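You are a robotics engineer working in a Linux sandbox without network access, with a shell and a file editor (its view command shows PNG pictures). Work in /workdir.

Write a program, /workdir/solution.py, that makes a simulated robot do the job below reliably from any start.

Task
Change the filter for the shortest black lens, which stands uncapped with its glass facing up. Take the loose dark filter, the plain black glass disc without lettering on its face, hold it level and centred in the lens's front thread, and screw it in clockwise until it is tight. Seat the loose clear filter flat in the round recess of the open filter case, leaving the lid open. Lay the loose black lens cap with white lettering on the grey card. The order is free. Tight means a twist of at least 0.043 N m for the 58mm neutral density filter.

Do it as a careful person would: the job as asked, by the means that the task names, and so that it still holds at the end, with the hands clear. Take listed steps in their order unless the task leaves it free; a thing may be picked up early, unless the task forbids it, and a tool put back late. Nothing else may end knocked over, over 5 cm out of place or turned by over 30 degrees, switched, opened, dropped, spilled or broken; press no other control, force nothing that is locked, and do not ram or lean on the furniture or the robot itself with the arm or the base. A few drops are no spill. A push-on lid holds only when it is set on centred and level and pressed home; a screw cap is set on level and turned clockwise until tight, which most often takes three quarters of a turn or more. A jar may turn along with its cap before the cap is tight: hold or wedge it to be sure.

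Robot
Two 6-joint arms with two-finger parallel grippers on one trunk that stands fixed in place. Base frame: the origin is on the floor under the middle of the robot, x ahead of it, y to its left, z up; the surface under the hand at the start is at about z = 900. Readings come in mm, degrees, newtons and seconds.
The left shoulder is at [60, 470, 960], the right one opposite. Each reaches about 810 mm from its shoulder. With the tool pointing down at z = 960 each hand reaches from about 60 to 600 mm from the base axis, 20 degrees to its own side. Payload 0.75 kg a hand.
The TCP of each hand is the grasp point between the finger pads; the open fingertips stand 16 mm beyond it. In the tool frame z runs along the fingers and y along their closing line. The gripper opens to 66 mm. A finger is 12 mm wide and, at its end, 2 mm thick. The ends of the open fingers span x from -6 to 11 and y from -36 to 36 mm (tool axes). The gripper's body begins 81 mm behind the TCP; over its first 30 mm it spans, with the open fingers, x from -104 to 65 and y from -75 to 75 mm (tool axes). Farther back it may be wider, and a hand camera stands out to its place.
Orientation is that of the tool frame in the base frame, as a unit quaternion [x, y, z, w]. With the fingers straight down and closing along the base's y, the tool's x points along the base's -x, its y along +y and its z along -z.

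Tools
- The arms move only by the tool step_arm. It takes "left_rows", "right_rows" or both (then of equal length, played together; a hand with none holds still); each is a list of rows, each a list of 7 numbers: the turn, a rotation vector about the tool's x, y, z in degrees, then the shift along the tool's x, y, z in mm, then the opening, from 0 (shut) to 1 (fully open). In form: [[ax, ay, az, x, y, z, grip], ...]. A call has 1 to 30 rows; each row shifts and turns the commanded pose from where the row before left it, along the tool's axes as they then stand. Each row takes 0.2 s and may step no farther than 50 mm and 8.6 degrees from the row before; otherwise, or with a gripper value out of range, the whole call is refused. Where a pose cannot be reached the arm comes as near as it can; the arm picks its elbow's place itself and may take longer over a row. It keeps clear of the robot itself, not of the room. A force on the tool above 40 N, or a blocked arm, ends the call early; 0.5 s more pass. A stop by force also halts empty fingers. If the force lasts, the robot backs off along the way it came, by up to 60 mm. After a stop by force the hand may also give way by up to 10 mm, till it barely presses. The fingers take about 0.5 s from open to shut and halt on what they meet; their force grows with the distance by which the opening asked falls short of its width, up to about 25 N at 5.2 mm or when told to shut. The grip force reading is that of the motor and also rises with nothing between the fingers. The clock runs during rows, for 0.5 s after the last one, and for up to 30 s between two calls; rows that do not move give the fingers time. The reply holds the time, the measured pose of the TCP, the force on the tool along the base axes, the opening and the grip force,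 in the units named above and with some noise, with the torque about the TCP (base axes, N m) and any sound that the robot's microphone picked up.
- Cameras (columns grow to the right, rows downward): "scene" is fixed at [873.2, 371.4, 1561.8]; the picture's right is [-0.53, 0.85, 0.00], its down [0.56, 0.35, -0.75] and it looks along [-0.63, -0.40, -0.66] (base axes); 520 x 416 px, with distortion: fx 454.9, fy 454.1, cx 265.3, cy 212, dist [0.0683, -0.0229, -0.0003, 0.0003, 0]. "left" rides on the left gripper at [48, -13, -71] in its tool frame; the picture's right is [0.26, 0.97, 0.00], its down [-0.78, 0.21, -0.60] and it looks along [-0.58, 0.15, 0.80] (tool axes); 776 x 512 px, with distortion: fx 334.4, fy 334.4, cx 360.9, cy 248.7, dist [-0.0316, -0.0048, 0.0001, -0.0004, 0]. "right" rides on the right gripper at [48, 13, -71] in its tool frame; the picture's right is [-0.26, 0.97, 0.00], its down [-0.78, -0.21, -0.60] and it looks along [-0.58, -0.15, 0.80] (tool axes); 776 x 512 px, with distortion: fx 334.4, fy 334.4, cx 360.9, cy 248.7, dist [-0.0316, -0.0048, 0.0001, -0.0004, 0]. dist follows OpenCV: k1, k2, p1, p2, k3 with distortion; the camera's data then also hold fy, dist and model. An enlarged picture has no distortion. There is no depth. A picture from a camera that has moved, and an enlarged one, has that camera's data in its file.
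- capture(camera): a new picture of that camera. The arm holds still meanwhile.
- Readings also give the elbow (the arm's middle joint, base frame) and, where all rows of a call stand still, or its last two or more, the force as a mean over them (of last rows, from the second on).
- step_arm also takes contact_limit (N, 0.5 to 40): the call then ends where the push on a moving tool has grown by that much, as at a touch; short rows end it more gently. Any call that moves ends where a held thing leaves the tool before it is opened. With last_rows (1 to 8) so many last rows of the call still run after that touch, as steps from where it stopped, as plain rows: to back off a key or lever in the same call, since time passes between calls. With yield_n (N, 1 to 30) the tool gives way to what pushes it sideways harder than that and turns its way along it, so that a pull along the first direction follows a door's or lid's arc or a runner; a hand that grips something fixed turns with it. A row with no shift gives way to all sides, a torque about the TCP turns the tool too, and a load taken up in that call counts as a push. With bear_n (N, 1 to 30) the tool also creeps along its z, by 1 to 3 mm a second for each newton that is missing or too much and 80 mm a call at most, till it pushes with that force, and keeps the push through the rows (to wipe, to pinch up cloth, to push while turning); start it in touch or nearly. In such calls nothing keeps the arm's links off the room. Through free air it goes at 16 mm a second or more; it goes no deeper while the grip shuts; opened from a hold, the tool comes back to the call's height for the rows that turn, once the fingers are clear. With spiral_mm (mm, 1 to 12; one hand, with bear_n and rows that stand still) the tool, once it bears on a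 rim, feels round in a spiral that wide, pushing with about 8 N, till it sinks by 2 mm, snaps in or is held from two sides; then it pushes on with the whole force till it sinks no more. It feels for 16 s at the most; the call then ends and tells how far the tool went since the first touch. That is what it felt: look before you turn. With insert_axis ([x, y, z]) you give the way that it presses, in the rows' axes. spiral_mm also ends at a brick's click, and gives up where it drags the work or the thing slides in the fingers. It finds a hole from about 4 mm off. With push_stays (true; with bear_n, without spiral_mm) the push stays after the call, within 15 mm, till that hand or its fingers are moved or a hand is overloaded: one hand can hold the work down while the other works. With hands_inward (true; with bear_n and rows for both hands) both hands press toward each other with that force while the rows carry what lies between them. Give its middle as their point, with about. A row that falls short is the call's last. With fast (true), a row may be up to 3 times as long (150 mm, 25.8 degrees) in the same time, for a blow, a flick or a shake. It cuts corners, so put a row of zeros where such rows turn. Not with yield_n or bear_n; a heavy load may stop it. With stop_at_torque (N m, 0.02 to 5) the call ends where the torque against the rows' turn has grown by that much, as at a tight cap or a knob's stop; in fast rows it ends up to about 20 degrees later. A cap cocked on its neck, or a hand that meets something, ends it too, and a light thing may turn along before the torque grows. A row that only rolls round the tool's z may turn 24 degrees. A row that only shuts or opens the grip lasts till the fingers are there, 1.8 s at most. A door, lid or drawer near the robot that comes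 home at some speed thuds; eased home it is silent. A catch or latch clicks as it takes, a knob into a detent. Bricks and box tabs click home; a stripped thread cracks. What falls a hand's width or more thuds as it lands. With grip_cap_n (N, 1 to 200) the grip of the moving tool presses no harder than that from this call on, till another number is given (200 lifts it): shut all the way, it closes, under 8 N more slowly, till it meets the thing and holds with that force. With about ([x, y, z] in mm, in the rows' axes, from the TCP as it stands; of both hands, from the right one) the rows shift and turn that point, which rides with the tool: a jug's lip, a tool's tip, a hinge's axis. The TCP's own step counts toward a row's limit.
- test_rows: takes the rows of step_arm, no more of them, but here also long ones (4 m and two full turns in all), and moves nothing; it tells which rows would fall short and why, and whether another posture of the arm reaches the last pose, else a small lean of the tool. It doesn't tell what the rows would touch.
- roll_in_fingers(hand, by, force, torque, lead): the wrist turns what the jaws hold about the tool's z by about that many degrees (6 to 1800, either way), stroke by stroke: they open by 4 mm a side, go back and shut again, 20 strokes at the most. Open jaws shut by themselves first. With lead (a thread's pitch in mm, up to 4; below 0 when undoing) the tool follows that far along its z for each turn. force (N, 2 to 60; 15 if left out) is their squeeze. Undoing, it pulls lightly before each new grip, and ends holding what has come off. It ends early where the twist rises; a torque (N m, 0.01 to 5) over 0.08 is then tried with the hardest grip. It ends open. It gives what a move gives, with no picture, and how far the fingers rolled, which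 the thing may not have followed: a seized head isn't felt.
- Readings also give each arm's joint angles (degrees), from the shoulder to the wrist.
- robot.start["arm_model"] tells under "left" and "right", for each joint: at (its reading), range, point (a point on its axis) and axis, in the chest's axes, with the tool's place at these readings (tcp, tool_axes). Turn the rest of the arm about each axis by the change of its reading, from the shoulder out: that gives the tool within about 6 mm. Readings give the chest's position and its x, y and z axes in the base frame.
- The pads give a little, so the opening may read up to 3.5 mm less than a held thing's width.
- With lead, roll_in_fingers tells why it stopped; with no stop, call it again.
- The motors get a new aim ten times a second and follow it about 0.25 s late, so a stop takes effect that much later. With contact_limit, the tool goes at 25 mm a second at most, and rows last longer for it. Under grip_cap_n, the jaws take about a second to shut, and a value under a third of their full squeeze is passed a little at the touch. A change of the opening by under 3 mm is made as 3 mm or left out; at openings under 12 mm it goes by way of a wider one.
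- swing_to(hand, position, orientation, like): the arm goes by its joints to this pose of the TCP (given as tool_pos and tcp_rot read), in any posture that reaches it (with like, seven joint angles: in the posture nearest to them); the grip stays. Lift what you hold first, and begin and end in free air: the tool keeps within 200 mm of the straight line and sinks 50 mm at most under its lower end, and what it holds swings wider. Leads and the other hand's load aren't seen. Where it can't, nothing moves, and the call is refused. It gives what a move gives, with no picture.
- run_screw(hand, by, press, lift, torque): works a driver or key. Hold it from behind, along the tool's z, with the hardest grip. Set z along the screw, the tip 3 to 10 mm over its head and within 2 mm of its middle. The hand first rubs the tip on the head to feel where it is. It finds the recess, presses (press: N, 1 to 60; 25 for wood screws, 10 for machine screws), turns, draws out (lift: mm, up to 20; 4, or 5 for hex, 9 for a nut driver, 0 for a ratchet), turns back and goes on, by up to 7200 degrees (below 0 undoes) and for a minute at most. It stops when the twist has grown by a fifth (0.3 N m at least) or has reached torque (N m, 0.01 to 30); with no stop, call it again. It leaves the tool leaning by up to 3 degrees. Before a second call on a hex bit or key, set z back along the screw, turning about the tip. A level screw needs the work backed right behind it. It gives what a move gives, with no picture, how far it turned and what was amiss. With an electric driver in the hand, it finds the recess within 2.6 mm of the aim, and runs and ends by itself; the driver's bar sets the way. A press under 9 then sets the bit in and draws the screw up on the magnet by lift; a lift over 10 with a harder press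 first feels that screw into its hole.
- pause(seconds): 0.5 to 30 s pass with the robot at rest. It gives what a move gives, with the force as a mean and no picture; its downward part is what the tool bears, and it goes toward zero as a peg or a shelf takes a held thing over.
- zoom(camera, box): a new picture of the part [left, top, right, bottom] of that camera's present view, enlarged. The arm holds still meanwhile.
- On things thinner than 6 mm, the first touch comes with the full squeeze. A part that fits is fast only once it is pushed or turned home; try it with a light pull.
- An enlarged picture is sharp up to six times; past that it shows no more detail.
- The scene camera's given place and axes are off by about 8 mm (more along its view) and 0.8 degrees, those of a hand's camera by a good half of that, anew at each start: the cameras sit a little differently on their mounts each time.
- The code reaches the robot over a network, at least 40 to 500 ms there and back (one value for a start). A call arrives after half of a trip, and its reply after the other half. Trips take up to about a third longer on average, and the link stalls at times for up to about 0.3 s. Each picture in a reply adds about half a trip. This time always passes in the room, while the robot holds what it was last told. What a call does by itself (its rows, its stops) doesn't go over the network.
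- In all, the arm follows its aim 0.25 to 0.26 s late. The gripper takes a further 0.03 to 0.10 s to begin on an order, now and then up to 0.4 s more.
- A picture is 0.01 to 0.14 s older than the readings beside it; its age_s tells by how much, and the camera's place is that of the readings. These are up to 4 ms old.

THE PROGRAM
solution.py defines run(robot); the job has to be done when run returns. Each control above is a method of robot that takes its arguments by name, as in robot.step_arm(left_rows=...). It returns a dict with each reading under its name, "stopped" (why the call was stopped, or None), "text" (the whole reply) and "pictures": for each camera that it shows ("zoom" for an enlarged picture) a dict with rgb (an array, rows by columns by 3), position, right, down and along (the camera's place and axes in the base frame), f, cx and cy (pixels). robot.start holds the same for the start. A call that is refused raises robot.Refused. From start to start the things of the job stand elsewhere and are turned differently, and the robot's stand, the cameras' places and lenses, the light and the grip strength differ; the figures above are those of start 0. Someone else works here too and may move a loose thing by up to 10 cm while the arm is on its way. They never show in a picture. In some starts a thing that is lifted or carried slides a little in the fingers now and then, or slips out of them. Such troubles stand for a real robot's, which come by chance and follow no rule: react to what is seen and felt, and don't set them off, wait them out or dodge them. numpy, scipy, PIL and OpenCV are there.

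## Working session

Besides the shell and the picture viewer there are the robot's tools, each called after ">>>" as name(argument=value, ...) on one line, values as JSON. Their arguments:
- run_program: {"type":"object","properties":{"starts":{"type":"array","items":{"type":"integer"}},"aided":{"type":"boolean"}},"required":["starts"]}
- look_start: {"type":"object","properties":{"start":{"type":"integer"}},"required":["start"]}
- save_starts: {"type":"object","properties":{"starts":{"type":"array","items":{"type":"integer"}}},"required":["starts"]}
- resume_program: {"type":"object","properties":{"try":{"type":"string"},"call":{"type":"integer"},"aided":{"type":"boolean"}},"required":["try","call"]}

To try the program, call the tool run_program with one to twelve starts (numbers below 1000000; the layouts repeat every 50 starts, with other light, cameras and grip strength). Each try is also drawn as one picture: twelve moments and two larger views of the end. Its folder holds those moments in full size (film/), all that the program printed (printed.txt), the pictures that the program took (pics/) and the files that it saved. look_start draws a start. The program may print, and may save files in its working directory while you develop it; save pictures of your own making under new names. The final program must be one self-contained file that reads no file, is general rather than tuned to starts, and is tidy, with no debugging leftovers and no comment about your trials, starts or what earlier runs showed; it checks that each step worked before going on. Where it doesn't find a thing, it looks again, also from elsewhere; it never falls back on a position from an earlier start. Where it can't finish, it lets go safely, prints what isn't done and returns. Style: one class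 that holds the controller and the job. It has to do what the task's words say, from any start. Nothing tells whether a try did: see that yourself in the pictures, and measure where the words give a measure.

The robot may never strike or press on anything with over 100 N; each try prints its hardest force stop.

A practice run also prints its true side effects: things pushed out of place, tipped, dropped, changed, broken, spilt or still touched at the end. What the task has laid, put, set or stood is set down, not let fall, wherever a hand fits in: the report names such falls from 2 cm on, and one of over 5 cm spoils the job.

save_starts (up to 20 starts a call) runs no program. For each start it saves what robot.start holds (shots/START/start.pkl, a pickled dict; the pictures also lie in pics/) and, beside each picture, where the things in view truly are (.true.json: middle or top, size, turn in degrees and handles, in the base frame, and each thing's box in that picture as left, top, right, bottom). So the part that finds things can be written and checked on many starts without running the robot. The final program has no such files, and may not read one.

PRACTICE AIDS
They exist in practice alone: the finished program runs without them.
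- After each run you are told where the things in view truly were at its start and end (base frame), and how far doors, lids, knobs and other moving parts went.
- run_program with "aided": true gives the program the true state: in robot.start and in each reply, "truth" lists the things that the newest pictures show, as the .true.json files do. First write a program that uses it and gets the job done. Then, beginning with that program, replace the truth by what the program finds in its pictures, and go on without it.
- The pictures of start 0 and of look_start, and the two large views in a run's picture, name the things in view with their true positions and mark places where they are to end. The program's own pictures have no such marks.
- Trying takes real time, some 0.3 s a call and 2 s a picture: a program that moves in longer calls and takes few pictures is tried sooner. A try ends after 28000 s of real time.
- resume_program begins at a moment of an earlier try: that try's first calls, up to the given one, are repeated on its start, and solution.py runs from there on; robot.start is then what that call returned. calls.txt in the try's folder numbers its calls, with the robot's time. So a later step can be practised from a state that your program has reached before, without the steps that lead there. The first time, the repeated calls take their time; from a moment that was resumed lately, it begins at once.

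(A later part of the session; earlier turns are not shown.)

```bash
cd /workdir && wc -l dev/p1.py dev/p2.py dev/p3.py dev/spy.py && cat dev/p1.py
```

```text
  369 dev/p1.py
  152 dev/p2.py
  478 dev/p3.py
   51 dev/spy.py
 1050 total
"""Change a lens filter with two soft arms.

Each arm first calibrates itself against the things on the table, since its readings are some
degrees off. From then on it measures every part close up, beside its own fingertips, just before
it acts on it, and looks again afterwards. Lengths are in mm and angles in degrees.
"""
from types import SimpleNamespace

import cv2
import numpy as np
from scipy.optimize import least_squares
from scipy.spatial.transform import Rotation

TABLE = 900.0
UP = np.array([0.0, 0.0, 1.0])
JOINTS = [0, 1, 3, 4, 5, 6]                  # the readings list one joint that doesn't move
SIDE = {"left": 1, "right": -1}
ZONE = np.array([[225.0, -520.0], [720.0, 560.0]])      # the part of the table that is searched
TIP = 15.6                                   # from the TCP to the fingertips
STRETCH = 3.0                                # what is left of an arm's reach, and of a joint's range
# Usual errors of an arm: its joints' zeros, the turn and shift of its base, those of its camera.
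ERROR_SIZES = np.array([1.0, 1.0, 1.0, 3.0, 3.0, 3.0, 0.3, 0.3, 0.3, 5.0, 5.0, 5.0, 4.0, 4.0, 4.0, 0.4, 0.4, 0.4])
FLOOR = np.diag([0.15, 0.15, 0.15, 0.3, 0.3]) ** 2      # what no sighting is better than
# By how much the command leads each joint as it turns backward and forward, to begin with.
LAG = [[-0.17, -2.3, -1.1, -0.2, -0.5, -0.3], [0.17, -0.2, 0.2, 0.2, 0.5, 0.3]]
GAMMA = 1.6                                  # from a pixel's value to its light
STILL = np.array([0.03, 0.04, 0.06, 0.07, 0.07, 0.3])      # a joint this near its goal is left alone

CRUISE = 105.0                               # the fingertips' height over the table between places
HOVER = 18.0                                 # their height over a thing that is being measured
BITE = 3.6                                   # their height over the foot of a disc that they hold
GRIP_X = {"dark": 0.3, "clear": 3.5, "cap": 4.5}      # a disc's middle in the tool; the dark one is to spin on its axis
SQUEEZE = 22.0                               # N
LEANS = range(0, 41, 4)
LOOKOUTS = [(260, 160, 0), (270, 350, 0), (420, 150, -20), (380, 260, -110), (400, 160, 110)]      # x, y, yaw
# Calibration views: which of two things, yaw from the arm's bearing, lean, distance short of it, height.
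VIEWS = [(0, 0, 0, 0, 105), (0, 120, 0, 10, 105), (0, -120, 0, 10, 105), (0, 0, 15, 0, 105), (0, -30, 0, 50, 170),
         (1, -70, 0, 0, 105), (1, 70, 0, 30, 105)]
BULK = {"dark": (31, 7), "clear": (31, 7), "cap": (31, 8), "lens": (41, 64), "case": (52, 7), "card": (78, 2)}
THREAD = 720.0                               # from the first bite of the thread to its seat
TWIST = 0.05                                 # N m, a little over what counts as tight


# ---------------------------------------------------------------------------------------- geometry

def unit(v):
    return v / np.linalg.norm(v, axis=-1, keepdims=True)


def turn(vector):
    """Rotation matrix of a rotation vector."""
    return Rotation.from_rotvec(np.asarray(vector, float), degrees=True).as_matrix()


def turned(matrix):
    """Rotation vector of a rotation matrix."""
    return Rotation.from_matrix(matrix).as_rotvec(degrees=True)


def heading(yaw):
    return np.array([np.cos(np.radians(yaw)), np.sin(np.radians(yaw)), 0.0])


def attitude(yaw, lean=0.0):
    """Tool axes with the fingers down, leaning about their closing line toward the heading yaw."""
    return turn([0, 0, yaw]) @ turn([0, -lean, 0]) @ np.diag([-1.0, 1.0, -1.0])


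def on_table(xy, height=0.0):
    return np.array([xy[0], xy[1], TABLE + height])


def solid(profile, half=(0.0, 0.0), hollow=False):
    """A stack of (radius, height) rings, or of rectangles if half their sides are given."""
    profile = np.array(profile, float)
    rings = [profile[:1]] + [np.linspace(a, b, int(abs(b[1] - a[1]) / 2.6) + 2)[1:]
                             for a, b in zip(profile, profile[1:])]
    return SimpleNamespace(rings=np.vstack(rings), half=np.array(half), hollow=hollow,
                           radius=profile[:, 0].max() + np.hypot(*half), height=profile[:, 1].max())


# Seen from above, a wall mirrors the table and only the top rim shows; seen aslant, the whole body does.
RIMS = {
    "clear": solid([(30.0, 7.0)]),
    "dark": solid([(30.0, 7.0)]),
    "cap": solid([(30.05, 7.0)]),
    "lens": solid([(34.66, 60.6), (33.1, 63.0)]),
    "case": solid([(0.0, 3.0)], half=(33.5, 37.0)),
    "card": solid([(0.0, 2.0)], half=(65.0, 50.0)),
}
BODIES = {
    "dark": solid([(29.0, 0.0), (30.0, 2.0), (30.0, 7.0)]),
    "lens": solid([(33.0, 0.0), (33.4, 14.0), (36.5, 25.0), (36.5, 54.3), (34.7, 60.5), (33.1, 63.0)]),
}
APERTURE = solid([(26.3, 5.0)], hollow=True)              # the opening of a filter's ring
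# The three straight edges that outline the end of the open finger on the tool's +y side.
FINGER_EDGES = np.array([[[0.04, 33.0, 15.60], [6.82, 33.0, 15.54]],
                         [[-2.12, 33.19, 13.61], [-9.20, 35.13, -6.39]],
                         [[8.68, 36.57, 13.53], [11.10, 41.71, 1.53]]])
FINGER = np.array([(x, y, TIP - back) for back in range(0, 96, 6)
                   for x in (-2 - 0.35 * back, 9 + 0.2 * back) for y in (33, 36 + 0.43 * back)])
HAND = np.vstack([FINGER, FINGER * [1, -1, 1], [(64, y, -58) for y in range(-36, 37, 18)],
                  [(x, y, -81) for x in range(-104, 66, 24) for y in range(-75, 76, 25)]])


# ---------------------------------------------------------------------------------------- pictures

def picture(raw):
    """A picture with its camera's data; wood is bright in "warm" even where it lies in shadow."""
    rgb = cv2.GaussianBlur(raw["rgb"].astype(np.float32), (0, 0), 0.6)
    axes = np.array([raw["right"], raw["down"], raw["along"]]).T
    return SimpleNamespace(
        eye=np.array(raw["position"], float), axes=Rotation.from_matrix(axes).as_matrix(),
        f=np.array([raw["f"], raw.get("fy", raw["f"])]), c=np.array([raw["cx"], raw["cy"]]),
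        k=np.array(raw.get("dist", [0.0, 0.0])), size=np.array(rgb.shape[1::-1]),
        grey=rgb @ np.float32([0.5, 0.4, 0.1]), warm=np.maximum(rgb @ np.float32([1.9, 0.0, -1.62]), 0) + 10,
        yellow=(rgb[..., 0] - rgb[..., 2]) / (rgb[..., 0] + rgb[..., 2] + 30))


def pixels(pic, points):
    """Pixels of points given in the camera's frame."""
    x = np.clip(points[..., :2] / np.maximum(points[..., 2:], 1.0), -1.6, 1.6)
    r2 = (x ** 2).sum(-1, keepdims=True)
    return x * (1 + pic.k[0] * r2 + pic.k[1] * r2 ** 2) * pic.f + pic.c


def rays(pic, uv):
    """Rays through pixels, in the camera's frame."""
    x = bent = (uv - pic.c) / pic.f
    for _ in range(6):
        r2 = (x ** 2).sum(-1, keepdims=True)
        x = bent / (1 + pic.k[0] * r2 + pic.k[1] * r2 ** 2)
    return np.concatenate([x, np.ones_like(x[..., :1])], -1)


def sample(image, uv):
    """Values at a two-dimensional array of pixels; NaN outside the image."""
    uv = uv.astype(np.float32)
    return cv2.remap(image, uv[..., 0], uv[..., 1], cv2.INTER_LINEAR, borderValue=np.nan)


def hide_fingers(pic, eye, axes):
    """Blank the open fingers in the picture of a camera that sits at eye in the tool frame."""
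    for side in (1, -1):
        hull = cv2.convexHull(pixels(pic, (FINGER[:48] * [1, side, 1] - eye) @ axes).astype(np.int32))
        for image in (pic.grey, pic.warm, pic.yellow):
            cv2.fillConvexPoly(image, hull, np.nan)


def edge_marks(pic, points, along, outward):
    """Pixel, direction and outward normal of edge points given in the camera's frame."""
    uv = pixels(pic, points)
    tangent = unit(pixels(pic, points + 0.1 * along) - uv + 1e-9)
    normal = tangent[:, ::-1] * [1, -1]
    flip = np.sign(((pixels(pic, points + 0.1 * outward) - uv) * normal).sum(1))
    return uv, tangent, normal * flip[:, None]


def find_edges(image, marks, reach, sign=1):
    """The strongest step from dark to light (sign 1) within reach pixels of each mark."""
    uv, tangent, normal = marks
    reach = round(reach)
    steps = np.arange(-reach - 4, reach + 4.1, 0.5)
    line = uv[:, None] + normal[:, None] * steps[:, None]
    values = np.mean([sample(image, line + k * tangent[:, None]) for k in (-1.2, 0, 1.2)], 0)
    log = np.log(values + 25)
    rise = np.nan_to_num(sign * (log[:, 8:] - log[:, :-8]))[:, 4:-4]
    best = rise.argmax(1) + 8
    light = np.take_along_axis(values, best[:, None] + sign * np.arange(-7, 8), 1) ** GAMMA
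    low = np.minimum.accumulate(light[:, ::-1], 1)[:, ::-1]
    share = (low - low[:, :1]) / (low[:, -1:] - low[:, :1] + 1e-6)
    place = steps[best] + sign * (3.75 - 0.5 * share.sum(1))
    return uv + normal * place[:, None], (rise.max(1) > 0.3) & np.isfinite(place)


def miss(shape, centre, axes, directions):
    """By how much rays from the camera pass outside the outline of a shape."""
    eye, d = -centre @ axes, directions @ axes
    xy = eye[:2] + ((shape.rings[:, 1] - eye[2]) / d[:, 2:])[..., None] * d[:, None, :2]
    over = np.abs(xy) - shape.half
    out = np.hypot(*np.maximum(over, 0).T).T + np.minimum(over.max(-1), 0) - shape.rings[:, 0]
    return out.max(1) if shape.hollow else out.min(1)


def outline(pic, shape, centre, axes, count=96):
    """Marks along the outline of a shape that stands at centre, in the camera's frame."""
    angle = (np.arange(count) + 0.5) * 2 * np.pi / count
    out = np.stack([np.cos(angle), np.sin(angle), 0 * angle], 1)
    base = 0 * out
    if shape.half.any():
        base = out / np.abs(out).max(1, keepdims=True)
        out = np.trunc(base * 1.000001)
        base = base * np.append(shape.half, 0)
    rings = base[:, None] + out[:, None] * shape.rings[:, :1] + UP * shape.rings[:, 1:]
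    rings = centre + rings @ axes.T
    outermost = np.abs(miss(shape, centre, axes, rings.reshape(-1, 3))).reshape(count, -1).argmin(1)
    return edge_marks(pic, rings[np.arange(count), outermost], np.cross(UP, out) @ axes.T, out @ axes.T)


def fit_outline(pic, shape, centre, axes, slack, tilt=4.0, rise=100.0):
    """Fit a shape to its outline, from a guess that is good to slack mm, tilt degrees and rise mm of height.

    Returns its pose in the camera's frame, the share of the outline that was seen, and the
    covariance of the position and the tilt.
    """
    scale = np.linalg.norm(centre + axes[:, 2] * shape.height) / pic.f[0]
    reach, x = max(slack / scale, 3.0), np.zeros(6)
    stiff = 2 / np.array([100, 100, rise, tilt, tilt, 10])
    for reach in np.append(np.geomspace(reach, 3.0, int(np.log(reach / 3) / 0.7 + 1.5)), 3.0):
        marks = outline(pic, shape, centre + axes @ x[:3], axes @ turn(x[3:]))
        (uv, found), (other, also) = [find_edges(image, marks, reach, -1 if shape.hollow else 1)
                                      for image in (pic.warm, pic.grey)]
        uv, found = np.where(found[:, None], uv, other), found | also
        if found.sum() < 20:
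            return None
        seen, noise = rays(pic, uv[found]), max(0.25 * reach * scale, 0.12)

        def misses(y):
            return miss(shape, centre + axes @ y[:3], axes @ turn(y[3:]), seen) / noise

        fit = least_squares(lambda y: np.append(soften(misses(y)), stiff * y), x,
                            method="lm", max_nfev=60, xtol=1e-4, ftol=1e-4)
        x = fit.x
    good = np.abs(misses(x)) < 1.6
    rows, centre = fit.jac[:-6][good], centre + axes @ x[:3]
    rows[:, :3] = rows[:, :3] @ axes.T
    cover = np.linalg.inv(rows.T @ rows * 0.6 + np.diag([0.01, 0.01, 0.01, 0.003, 0.003, 0.01]))[:5, :5]
    cover[:3, :3] += np.outer(centre, centre) * (0.001 + 0.3 * scale / shape.radius) ** 2
    return SimpleNamespace(centre=centre, axes=axes @ turn(x[3:]), share=good.sum() / len(found), cover=cover)


def soften(residuals):
    """Residuals whose squares add up to the Cauchy loss, so that stray ones count little."""
    return np.sign(residuals) * np.sqrt(np.log1p(residuals ** 2))


def propose(pic, eye, axes, far):
    """Rough places (shape's name, xy, yaw) of what looks like a thing of the job from this pose."""
    cell = 2.0
    low, high = np.maximum(ZONE[0] - 70, eye[:2] - far), np.minimum(ZONE[1] + 70, eye[:2] + far)
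    grid = np.stack(np.meshgrid(*[np.arange(a, b, cell) for a, b in zip(low, high)]), -1)
    uv = pixels(pic, (np.dstack([grid, np.full(grid.shape[:2], TABLE)]) - eye) @ axes)
    log, yellow = np.log(sample(pic.grey, uv) + 25), sample(pic.yellow, uv)
    darkest = cv2.erode(np.nan_to_num(log, nan=9.0), cv2.getStructuringElement(cv2.MORPH_ELLIPSE, (5, 5)))
    log = np.nan_to_num(log)
    spots = grid[::2, ::2]
    usable = (log[::2, ::2] > 0) & ((spots > ZONE[0]) & (spots < ZONE[1])).all(-1)
    usable &= np.linalg.norm(spots - eye[:2], axis=-1) < far - 60
    if not usable.any():
        return []
    ways = np.array([heading(a)[:2] for a in range(0, 360, 15)])
    proposals = []

    def peaks(score, least):
        score = score * usable
        for _ in range(4):
            i = np.unravel_index(score.argmax(), score.shape)
            if score[i] < least:
                break
            yield i
            score = score * (np.linalg.norm(spots - spots[i], axis=-1) > 40)

    def step(light, dark):
        return np.clip(sample(log, (light - low) / cell) - sample(darkest, (dark - low) / cell), 0, 0.7) / 0.7

    for name, rings in (("dark", [(30, 4)]), ("case", [(31, 4)]), ("lens", [(35, 60)]),
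                        ("lens", [(33, 0), (37, 25), (37, 54), (33, 63)])):
        radius, height = np.array(rings, float).T
        grow = (eye[2] - TABLE) / (eye[2] - TABLE - height)
        offset = spots[usable] - eye[:2]
        ring = ((offset @ ways.T)[..., None] * grow + radius * grow).argmax(-1)
        rim = eye[:2] + grow[ring, None] * (offset[:, None] + radius[ring, None] * ways)
        if name == "case":
            votes = np.minimum(step(rim - 7 * ways, rim + 2 * ways), step(rim - 18 * ways, rim + 2 * ways))
        else:
            votes = step(rim + 6 * ways, rim - 2 * ways)
        score = np.zeros(usable.shape, np.float32)
        score[usable] = np.nan_to_num(votes).mean(1)
        for i in peaks(cv2.blur(score, (3, 3)) * 0.5 + score * 0.5, 0.6):
            around = np.nan_to_num(sample(log, (spots[i] + 42 * ways[None] - low) / cell))[0]
            yaw = np.angle(around @ (ways @ [1, 1j]) ** 4, deg=True) / 4
            proposals += [(name, spots[i], yaw + extra) for extra in ((0, 90) if name == "case" else (0,))]

    wood = np.nan_to_num(yellow) > 0.5 * np.nanpercentile(yellow, 85)
    plain = ~wood & (log > np.percentile(log[wood], 50) - 0.85) if wood.any() else wood
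    box = np.stack(np.meshgrid(*[np.arange(-100.0, 101, 2 * cell)] * 2), -1)
    scores = []
    for yaw in range(0, 180, 15):
        out = (np.abs(box @ turn([0, 0, yaw])[:2, :2]) - RIMS["card"].half).max(-1)
        shares = [cv2.filter2D(mask[::2, ::2].astype(np.float32), -1, part / part.sum(), borderType=cv2.BORDER_CONSTANT)
                  for mask, part in ((plain, (out < -3) & (out > -20)), (wood, (out > 3) & (out < 15)))]
        scores.append(shares[0] * shares[1])
    return proposals + [("card", spots[i], 15.0 * np.argmax(scores, 0)[i]) for i in peaks(np.max(scores, 0), 0.4)]


def face_of(pic, fit):
    """Which of the three discs this is, by its face; None if it is none of them or can't be told."""
    xy = np.stack(np.meshgrid(*[np.arange(-38.0, 38.1, 0.5)] * 2), -1)
    uv = pixels(pic, fit.centre + np.dstack([xy, np.full(xy.shape[:2], 6.0)]) @ fit.axes.T)
    grey, yellow, radius = sample(pic.grey, uv), sample(pic.yellow, uv), np.linalg.norm(xy, axis=-1)
    inside, around = radius < 20, (radius > 35) & np.isfinite(grey)
    if np.isnan(grey[inside]).any() or not around.any():
        return None
    ground = np.percentile(grey[around], 70)
    if np.percentile(grey[inside], 25) > 0.55 * ground:
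        return "clear" if np.median(yellow[inside]) > 0.6 * np.median(yellow[around]) else None
    grey = cv2.GaussianBlur(np.nan_to_num(grey), (0, 0), 1.2)
    strokes = cv2.morphologyEx(grey, cv2.MORPH_TOPHAT, np.ones((19, 19))) / ground
    strokes = cv2.blur(strokes, (7, 7))
    run = np.arange(-15.0, 15.1)[:, None]
    lines = np.array([run * heading(a)[:2] + side * heading(a + 90)[:2] for a in range(0, 180, 6) for side in range(-4, 5, 2)])
    lettering = np.percentile(sample(strokes, 2 * lines + 76), 20, axis=1).max()
    return "cap" if lettering > 0.06 else "dark" if lettering < 0.04 else None


def detect(pic, eye, axes, far, doubt):
    """The things of the job in a picture taken from a pose that is known to doubt degrees."""
    found = {}
    for kind, xy, yaw in propose(pic, eye, axes, far):
        centre = (on_table(xy) - eye) @ axes
        distance = np.linalg.norm(centre)
        steep = eye[2] - TABLE > 0.75 * distance
        for shape in [BODIES.get(kind, RIMS[kind])] + [RIMS[kind]] * bool(steep and kind in BODIES):
            fit = fit_outline(pic, shape, centre, axes.T @ turn([0, 0, yaw]), 14 if kind == "card" else 8, doubt + 1)
            if fit is None or fit.share < (0.6 if kind == "card" else 0.68):
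                continue
            if abs((eye + axes @ fit.centre)[2] - TABLE) > 6 + distance * (0.03 + 0.02 * doubt):
                continue
            name = face_of(pic, fit) if kind == "dark" else kind
            if name and (name not in found or fit.share > found[name].share):
                found[name] = fit
    return found


def fit_fingers(pic, eye, axes, slack):
    """Edges of the open fingertips, as pairs (edge's ends in the tool frame, rays), or None.

    The camera is guessed to sit at eye with these axes in the tool frame, to within slack mm.
    """
    edges = np.vstack([FINGER_EDGES, FINGER_EDGES * [1, -1, 1]])
    ends = np.repeat(edges, 12, 0)
    along = ends[:, 1] - ends[:, 0]
    points = ends[:, 0] + along * np.tile(np.linspace(0, 1, 12), 6)[:, None]
    outward = points - np.array([1.0, 0.0, 8.0]) - [0, 34, 0] * np.sign(points)

    def marks(x):
        at, to = eye + x[:3], turn(x[3:]) @ axes
        return edge_marks(pic, (points - at) @ to, unit(along) @ to, unit(outward) @ to)

    def misses(x):
        planes = unit(np.cross(ends[found, 0] - eye - x[:3], along[found]))
        return (seen @ (turn(x[3:]) @ axes).T * planes).sum(1) * pic.f[0]

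    x = np.zeros(6)
    uv, tangent, normal = marks(x)
    span = np.arange(-1, 1.001, 0.02) * slack * pic.f[0] / 100
    shifts = np.stack(np.meshgrid(span, span), -1).reshape(-1, 1, 2)
    log = np.log(pic.grey + 25)
    votes = np.clip(np.nan_to_num(sample(log, uv + shifts + 5 * normal) - sample(log, uv + shifts - 5 * normal)), -0.7, 0.7)
    uv = uv + np.repeat([shifts[half.mean(1).argmax(), 0] for half in np.hsplit(votes, 2)], 36, 0)
    for reach in (12, 6, 3):
        uv, found = find_edges(pic.grey, (uv, tangent, normal), reach)
        if found.sum() < 66:
            return None
        seen = unit(rays(pic, uv[found]))
        x = least_squares(lambda y: np.append(soften(misses(y) * 4 / reach), y[3:]), x, method="lm").x
        uv, tangent, normal = marks(x)
    good = np.abs(misses(x)) < 1.2
    return (ends[found][good], seen[good]) if good.sum() >= 62 else None
```

```bash
cd /workdir && cat dev/p2.py && cat dev/spy.py && cat dev/mk.sh
```

```text
# --------------------------------------------------------------------------------------------- arms

def new_arm(name, start):
    """What is known of an arm: its model, its errors so far, and what its camera has seen."""
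    model = start["arm_model"][name]
    chest = np.array(start["chest position"])
    axis = np.array(model["axis"])[JOINTS]
    tool, camera = Rotation.from_quat(start[name + "_tcp_rot"]).as_matrix(), picture(start["pictures"][name])
    return SimpleNamespace(
        name=name, at=np.array(model["at"])[JOINTS], range=np.array(model["range"])[JOINTS],
        point=np.array(model["point"])[JOINTS] + chest, axis=unit(axis), tcp=model["tcp"] + chest,
        axes=Rotation.from_matrix(np.transpose(model["tool_axes"])).as_matrix(),
        spin=np.sign(axis[5] @ model["tool_axes"][2]),
        camera=camera, eye=(camera.eye - start[name + "_tool_pos"]) @ tool, gaze=tool.T @ camera.axes,
        errors=np.zeros(len(ERROR_SIZES)), fingers=None, calibrated=False, parked=False,
        q=None, aim=None, lag=np.array(LAG), grip=1.0, held=None)


def forward(arm, q):
    """Position and axes of the tool by the bare model, and their derivatives by the joints."""
    spins = turn(((q - arm.at)[..., None] * arm.axis).reshape(-1, 3)).reshape(q.shape + (3, 3))
    shift, axes, points, lines = np.zeros(q.shape[:-1] + (3,)), np.eye(3), [], []
    for i, point in enumerate(arm.point):
        points.append(shift + axes @ point)
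        axes = axes @ spins[..., i, :, :]
        lines.append(axes @ arm.axis[i])
        shift = points[-1] - axes @ point
    position, lines = shift + axes @ arm.tcp, np.array(lines)
    slopes = np.concatenate([np.radians(np.cross(lines, position - np.array(points))), lines], -1)
    return position, axes @ arm.axes, slopes.T


def refine(arm, q, position, axes):
    """Joint angles near q that agree with a pose as it is read, which is finer than they are."""
    now, facing, slopes = forward(arm, q)
    off = np.append(position - now, turned(axes @ facing.T))
    return q + np.linalg.solve(slopes.T @ slopes + np.eye(6), slopes.T @ off)


def tool_pose(arm, q, errors=None):
    """Where the tool truly is at these joint readings."""
    errors = arm.errors if errors is None else errors
    position, axes, _ = forward(arm, q + errors[:6])
    base = turn(errors[6:9])
    return (position - arm.point[1]) @ base.T + arm.point[1] + errors[9:12], base @ axes


def camera_mount(arm, errors=None):
    """Place and axes of a hand's camera in its tool frame."""
    errors = arm.errors if errors is None else errors
    return arm.eye + errors[12:15], turn(errors[15:18]) @ arm.gaze


def camera_pose(arm, q, errors=None):
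    position, axes = tool_pose(arm, q, errors)
    eye, gaze = camera_mount(arm, errors)
    return position + axes @ eye, axes @ gaze


def joints_for(arm, position, axes, near=None):
    """The joint readings at which the tool truly has this pose, or None if it is out of reach."""
    base = turn(arm.errors[6:9])
    position, axes = (position - arm.point[1] - arm.errors[9:12]) @ base + arm.point[1], base.T @ axes
    links = np.linalg.norm(np.diff([arm.point[1], arm.point[2], arm.point[4], arm.tcp], axis=0), axis=1)
    spare = STRETCH if near is None else STRETCH / 3
    if np.linalg.norm(position - links[2] * axes[:, 2] - arm.point[1]) > links[0] + links[1] - spare:
        return None
    q = arm.at if near is None else near + arm.errors[:6]
    for _ in range(40):
        now, turned_to, slopes = forward(arm, q)
        step = np.linalg.lstsq(slopes, np.append(position - now, turned(axes @ turned_to.T)), rcond=None)[0]
        q = q + step / max(1.0, np.abs(step[:5]).max() / 12)
        if np.abs(step).max() < 1e-3:
            q = (q - arm.errors[:6] + 180) % 360 - 180
            return q if (np.abs(q - arm.range.mean(1)) < np.ptp(arm.range, axis=1) / 2 - spare).all() else None
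    return None


def bearing(arm, spot):
    return np.degrees(np.arctan2(spot[1] - arm.point[1, 1], spot[0] - arm.point[1, 0]))


def distance(arm, spot):
    return np.linalg.norm((spot - arm.point[1])[:2])


def tips(arm):
    """The point between the fingertips, and the tool's axes."""
    position, axes = tool_pose(arm, arm.q)
    return position + TIP * axes[:, 2], axes


def leaning(arm, tip, axes, most=40):
    """The tool's pose with the fingertips at a point, leaning outward as far as the arm's reach needs."""
    for lean in np.arange(0, most + 0.1, 0.5):
        tilted = turn(-lean * heading(bearing(arm, tip) + 90)) @ axes
        if joints_for(arm, tip - TIP * tilted[:, 2], tilted) is not None:
            return tip - TIP * tilted[:, 2], tilted
    raise Setback("a place is out of reach")


def gripping(name, spot, axes):
    """The point between the fingertips when they hold a disc that has its foot at a spot."""
    return spot + UP * BITE - GRIP_X[name] * axes[:, 0]


def on_plane(eye, axes, point):
    """The place on the table of what a camera sees at a point."""
    ray = axes @ point
    return on_table(eye + ray * (TABLE - eye[2]) / ray[2])


def calibrate(arm, seen):
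    """Estimate the errors of an arm's readings and of its camera's mount from what it has seen."""
    q, centres = np.array([s.q for s in seen]), np.array([s.fit.centre for s in seen])
    frames = np.array([s.fit.axes for s in seen])
    weights = np.array([np.linalg.cholesky(np.linalg.inv(s.fit.cover + FLOOR)).T for s in seen])

    def misses(x, marks, scale):
        errors, spots = x[:18], np.column_stack([x[18:].reshape(-1, 2), np.full(marks.max() + 1, TABLE)])
        eyes, axes = camera_pose(arm, q, errors)
        up = np.degrees(np.einsum("ni,nij->nj", axes[:, 2], frames))
        off = np.column_stack([np.einsum("ni,nij->nj", spots[marks] - eyes, axes) - centres, -up[:, 1], up[:, 0]])
        parts = [scale * soften(np.einsum("nij,nj->ni", weights, off).ravel() / scale), errors / ERROR_SIZES]
        if arm.fingers:
            ends, directions = arm.fingers
            eye, gaze = camera_mount(arm, errors)
            planes = unit(np.cross(ends[:, 0] - eye, ends[:, 1] - ends[:, 0]))
            parts.append((directions @ gaze.T * planes).sum(1) / 0.003)
        return np.concatenate(parts)

    for jump, scale in ((70.0, 20.0), (70.0, 4.0), (5.0, 2.0)):
        spots, marks, latest = [], [], {}
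        for s in seen:
            spot = on_plane(*camera_pose(arm, s.q), s.fit.centre)[:2]
            if s.name not in latest or np.linalg.norm(spot - spots[latest[s.name]]) > jump:
                latest[s.name] = len(spots)
                spots.append(spot)
            marks.append(latest[s.name])
        fit = least_squares(misses, np.append(arm.errors, spots), args=(np.array(marks), scale),
                            method="lm", x_scale="jac", max_nfev=600, ftol=1e-4)
        arm.errors = fit.x[:18]
    arm.calibrated = True


def rows_between(start, end):
    """Rows, without the opening, that take the command from one pose to another."""
    spin, shift = turned(start[1].T @ end[1]), (end[0] - start[0]) @ start[1]
    count = int(max(np.linalg.norm(spin) / 8.5, np.linalg.norm(shift) / 48)) + 1
    return [np.append(spin, shift @ turn(spin * i / count)) / count for i in range(count)]


# ---- dev only
import pickle, functools, time as _time
np.set_printoptions(suppress=True,linewidth=200,precision=2)
NM={'dark':'58mm neutral density filter','clear':'58mm UV filter','cap':'standard prime front cap','case':'58mm UV filter case','lens':'standard prime lens','card':'plastic grey card'}
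class Spy:
    def __init__(s,r): s.r=r; s.start=r.start; s.Refused=r.Refused; s.log=[('start',None,r.start,None)]; s.job=None; s.stack=[]; s.truth={}; s.lines=[]; s.see(r.start)
    def see(s,o):
        for t in o.get('truth',[]):
            for n in NM:
                if t['name']==NM[n] and 'centre' in t: s.truth[n]=t
    def __getattr__(s,n):
        def f(**k):
            out=getattr(s.r,n)(**k); s.see(out); j=s.job
            s.log.append((n,k,out,dict(tag=list(s.stack),errors={a.name:a.errors.copy() for a in j.arms},q={a.name:a.q.copy() for a in j.arms},lag={a.name:a.lag.copy() for a in j.arms},truth=dict(s.truth)) if j else None)); return out
        return f
    def say(s,*a): s.lines.append('%3d t%4.0f '%(len(s.log)-1,s.job.readings['time_s'])+' '.join(str(x) for x in a))
    def save(s): pickle.dump(s.log,open('log.pkl','wb')); open('trace.txt','w').write('\n'.join(s.lines)+'\n')
def _short(x):
    if isinstance(x,SimpleNamespace): return getattr(x,'name',None) or ([k for k in RIMS if RIMS[k] is x]+['shape'])[0] if not hasattr(x,'share') else 'fit %s up %s sh %.2f'%(x.spot,np.degrees(x.up[:2]),x.share)
    if isinstance(x,np.ndarray): return str(x.round(1)) if x.ndim==1 else ''
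    if isinstance(x,dict): return ','.join(x)
    return '' if x is None else '%.4g'%x if isinstance(x,float) else str(x)[:60]
def _state(j,a):
    t,A=tips(a); r=j.readings
    return 'tip %s tilt %s q5 %.0f gap %s Fz %s Mz %s'%(t.round(1),np.degrees(A[:2,2]).round(1),a.q[5],r[a.name+'_finger_gap'],r[a.name+'_wrist_force'][2],r[a.name+'_moment'][2])
def _tr(spy,*names):
    return ' '.join('%s%s/%d/%d/%s'%(n,[int(v) for v in t['centre'][:2]],t['yaw'],t['tilt'],int(t['foot_top_z'][0])) for n in names for t in [spy.truth.get(n)] if t)
def _wrap(name):
    f=getattr(FilterChange,name)
    @functools.wraps(f)
    def g(j,*a,**k):
        spy=j.robot; spy.stack.append(name); n0=len(spy.log); out='!'
        try:
            out=f(j,*a,**k); return out
        except Exception as e:
            out='!! %s'%e; raise
        finally:
            spy.stack.pop(); arm=a[0] if a and hasattr(a[0],'spin') else None; extra=''
            if name in ('shut','release','touch_down','roll','carry','grasp') : extra=_state(j,arm)
            if name=='check_hold' and arm.held: extra='foot %s'%arm.held.foot
            if name=='survey': extra=str(arm.errors.round(1))
            if name=='measure' : extra=_tr(spy,*[n for n in NM if n in spy.truth and np.linalg.norm(np.subtract(spy.truth[n]['centre'],a[2])[:2])<40])
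            spy.say(' '*len(spy.stack)+name,*[_short(x) for x in a[:3]],'[%d]'%(len(spy.log)-n0),'->',out[:150] if isinstance(out,str) else _short(out),extra)
    setattr(FilterChange,name,g)
for _n in 'shut release touch_down roll carry grasp check_hold survey measure look locate pick set_down bare_spot lay_cap seat_clear screw_in_dark'.split(): _wrap(_n)
def run(robot):
    spy=Spy(robot); j=FilterChange(spy); spy.job=j
    try: j.run()
    finally: spy.save()
cd /workdir/dev; cat p1.py p2.py p3.py "$@" > ../solution.py; python3 -c "import ast;ast.parse(open('/workdir/solution.py').read())"
```

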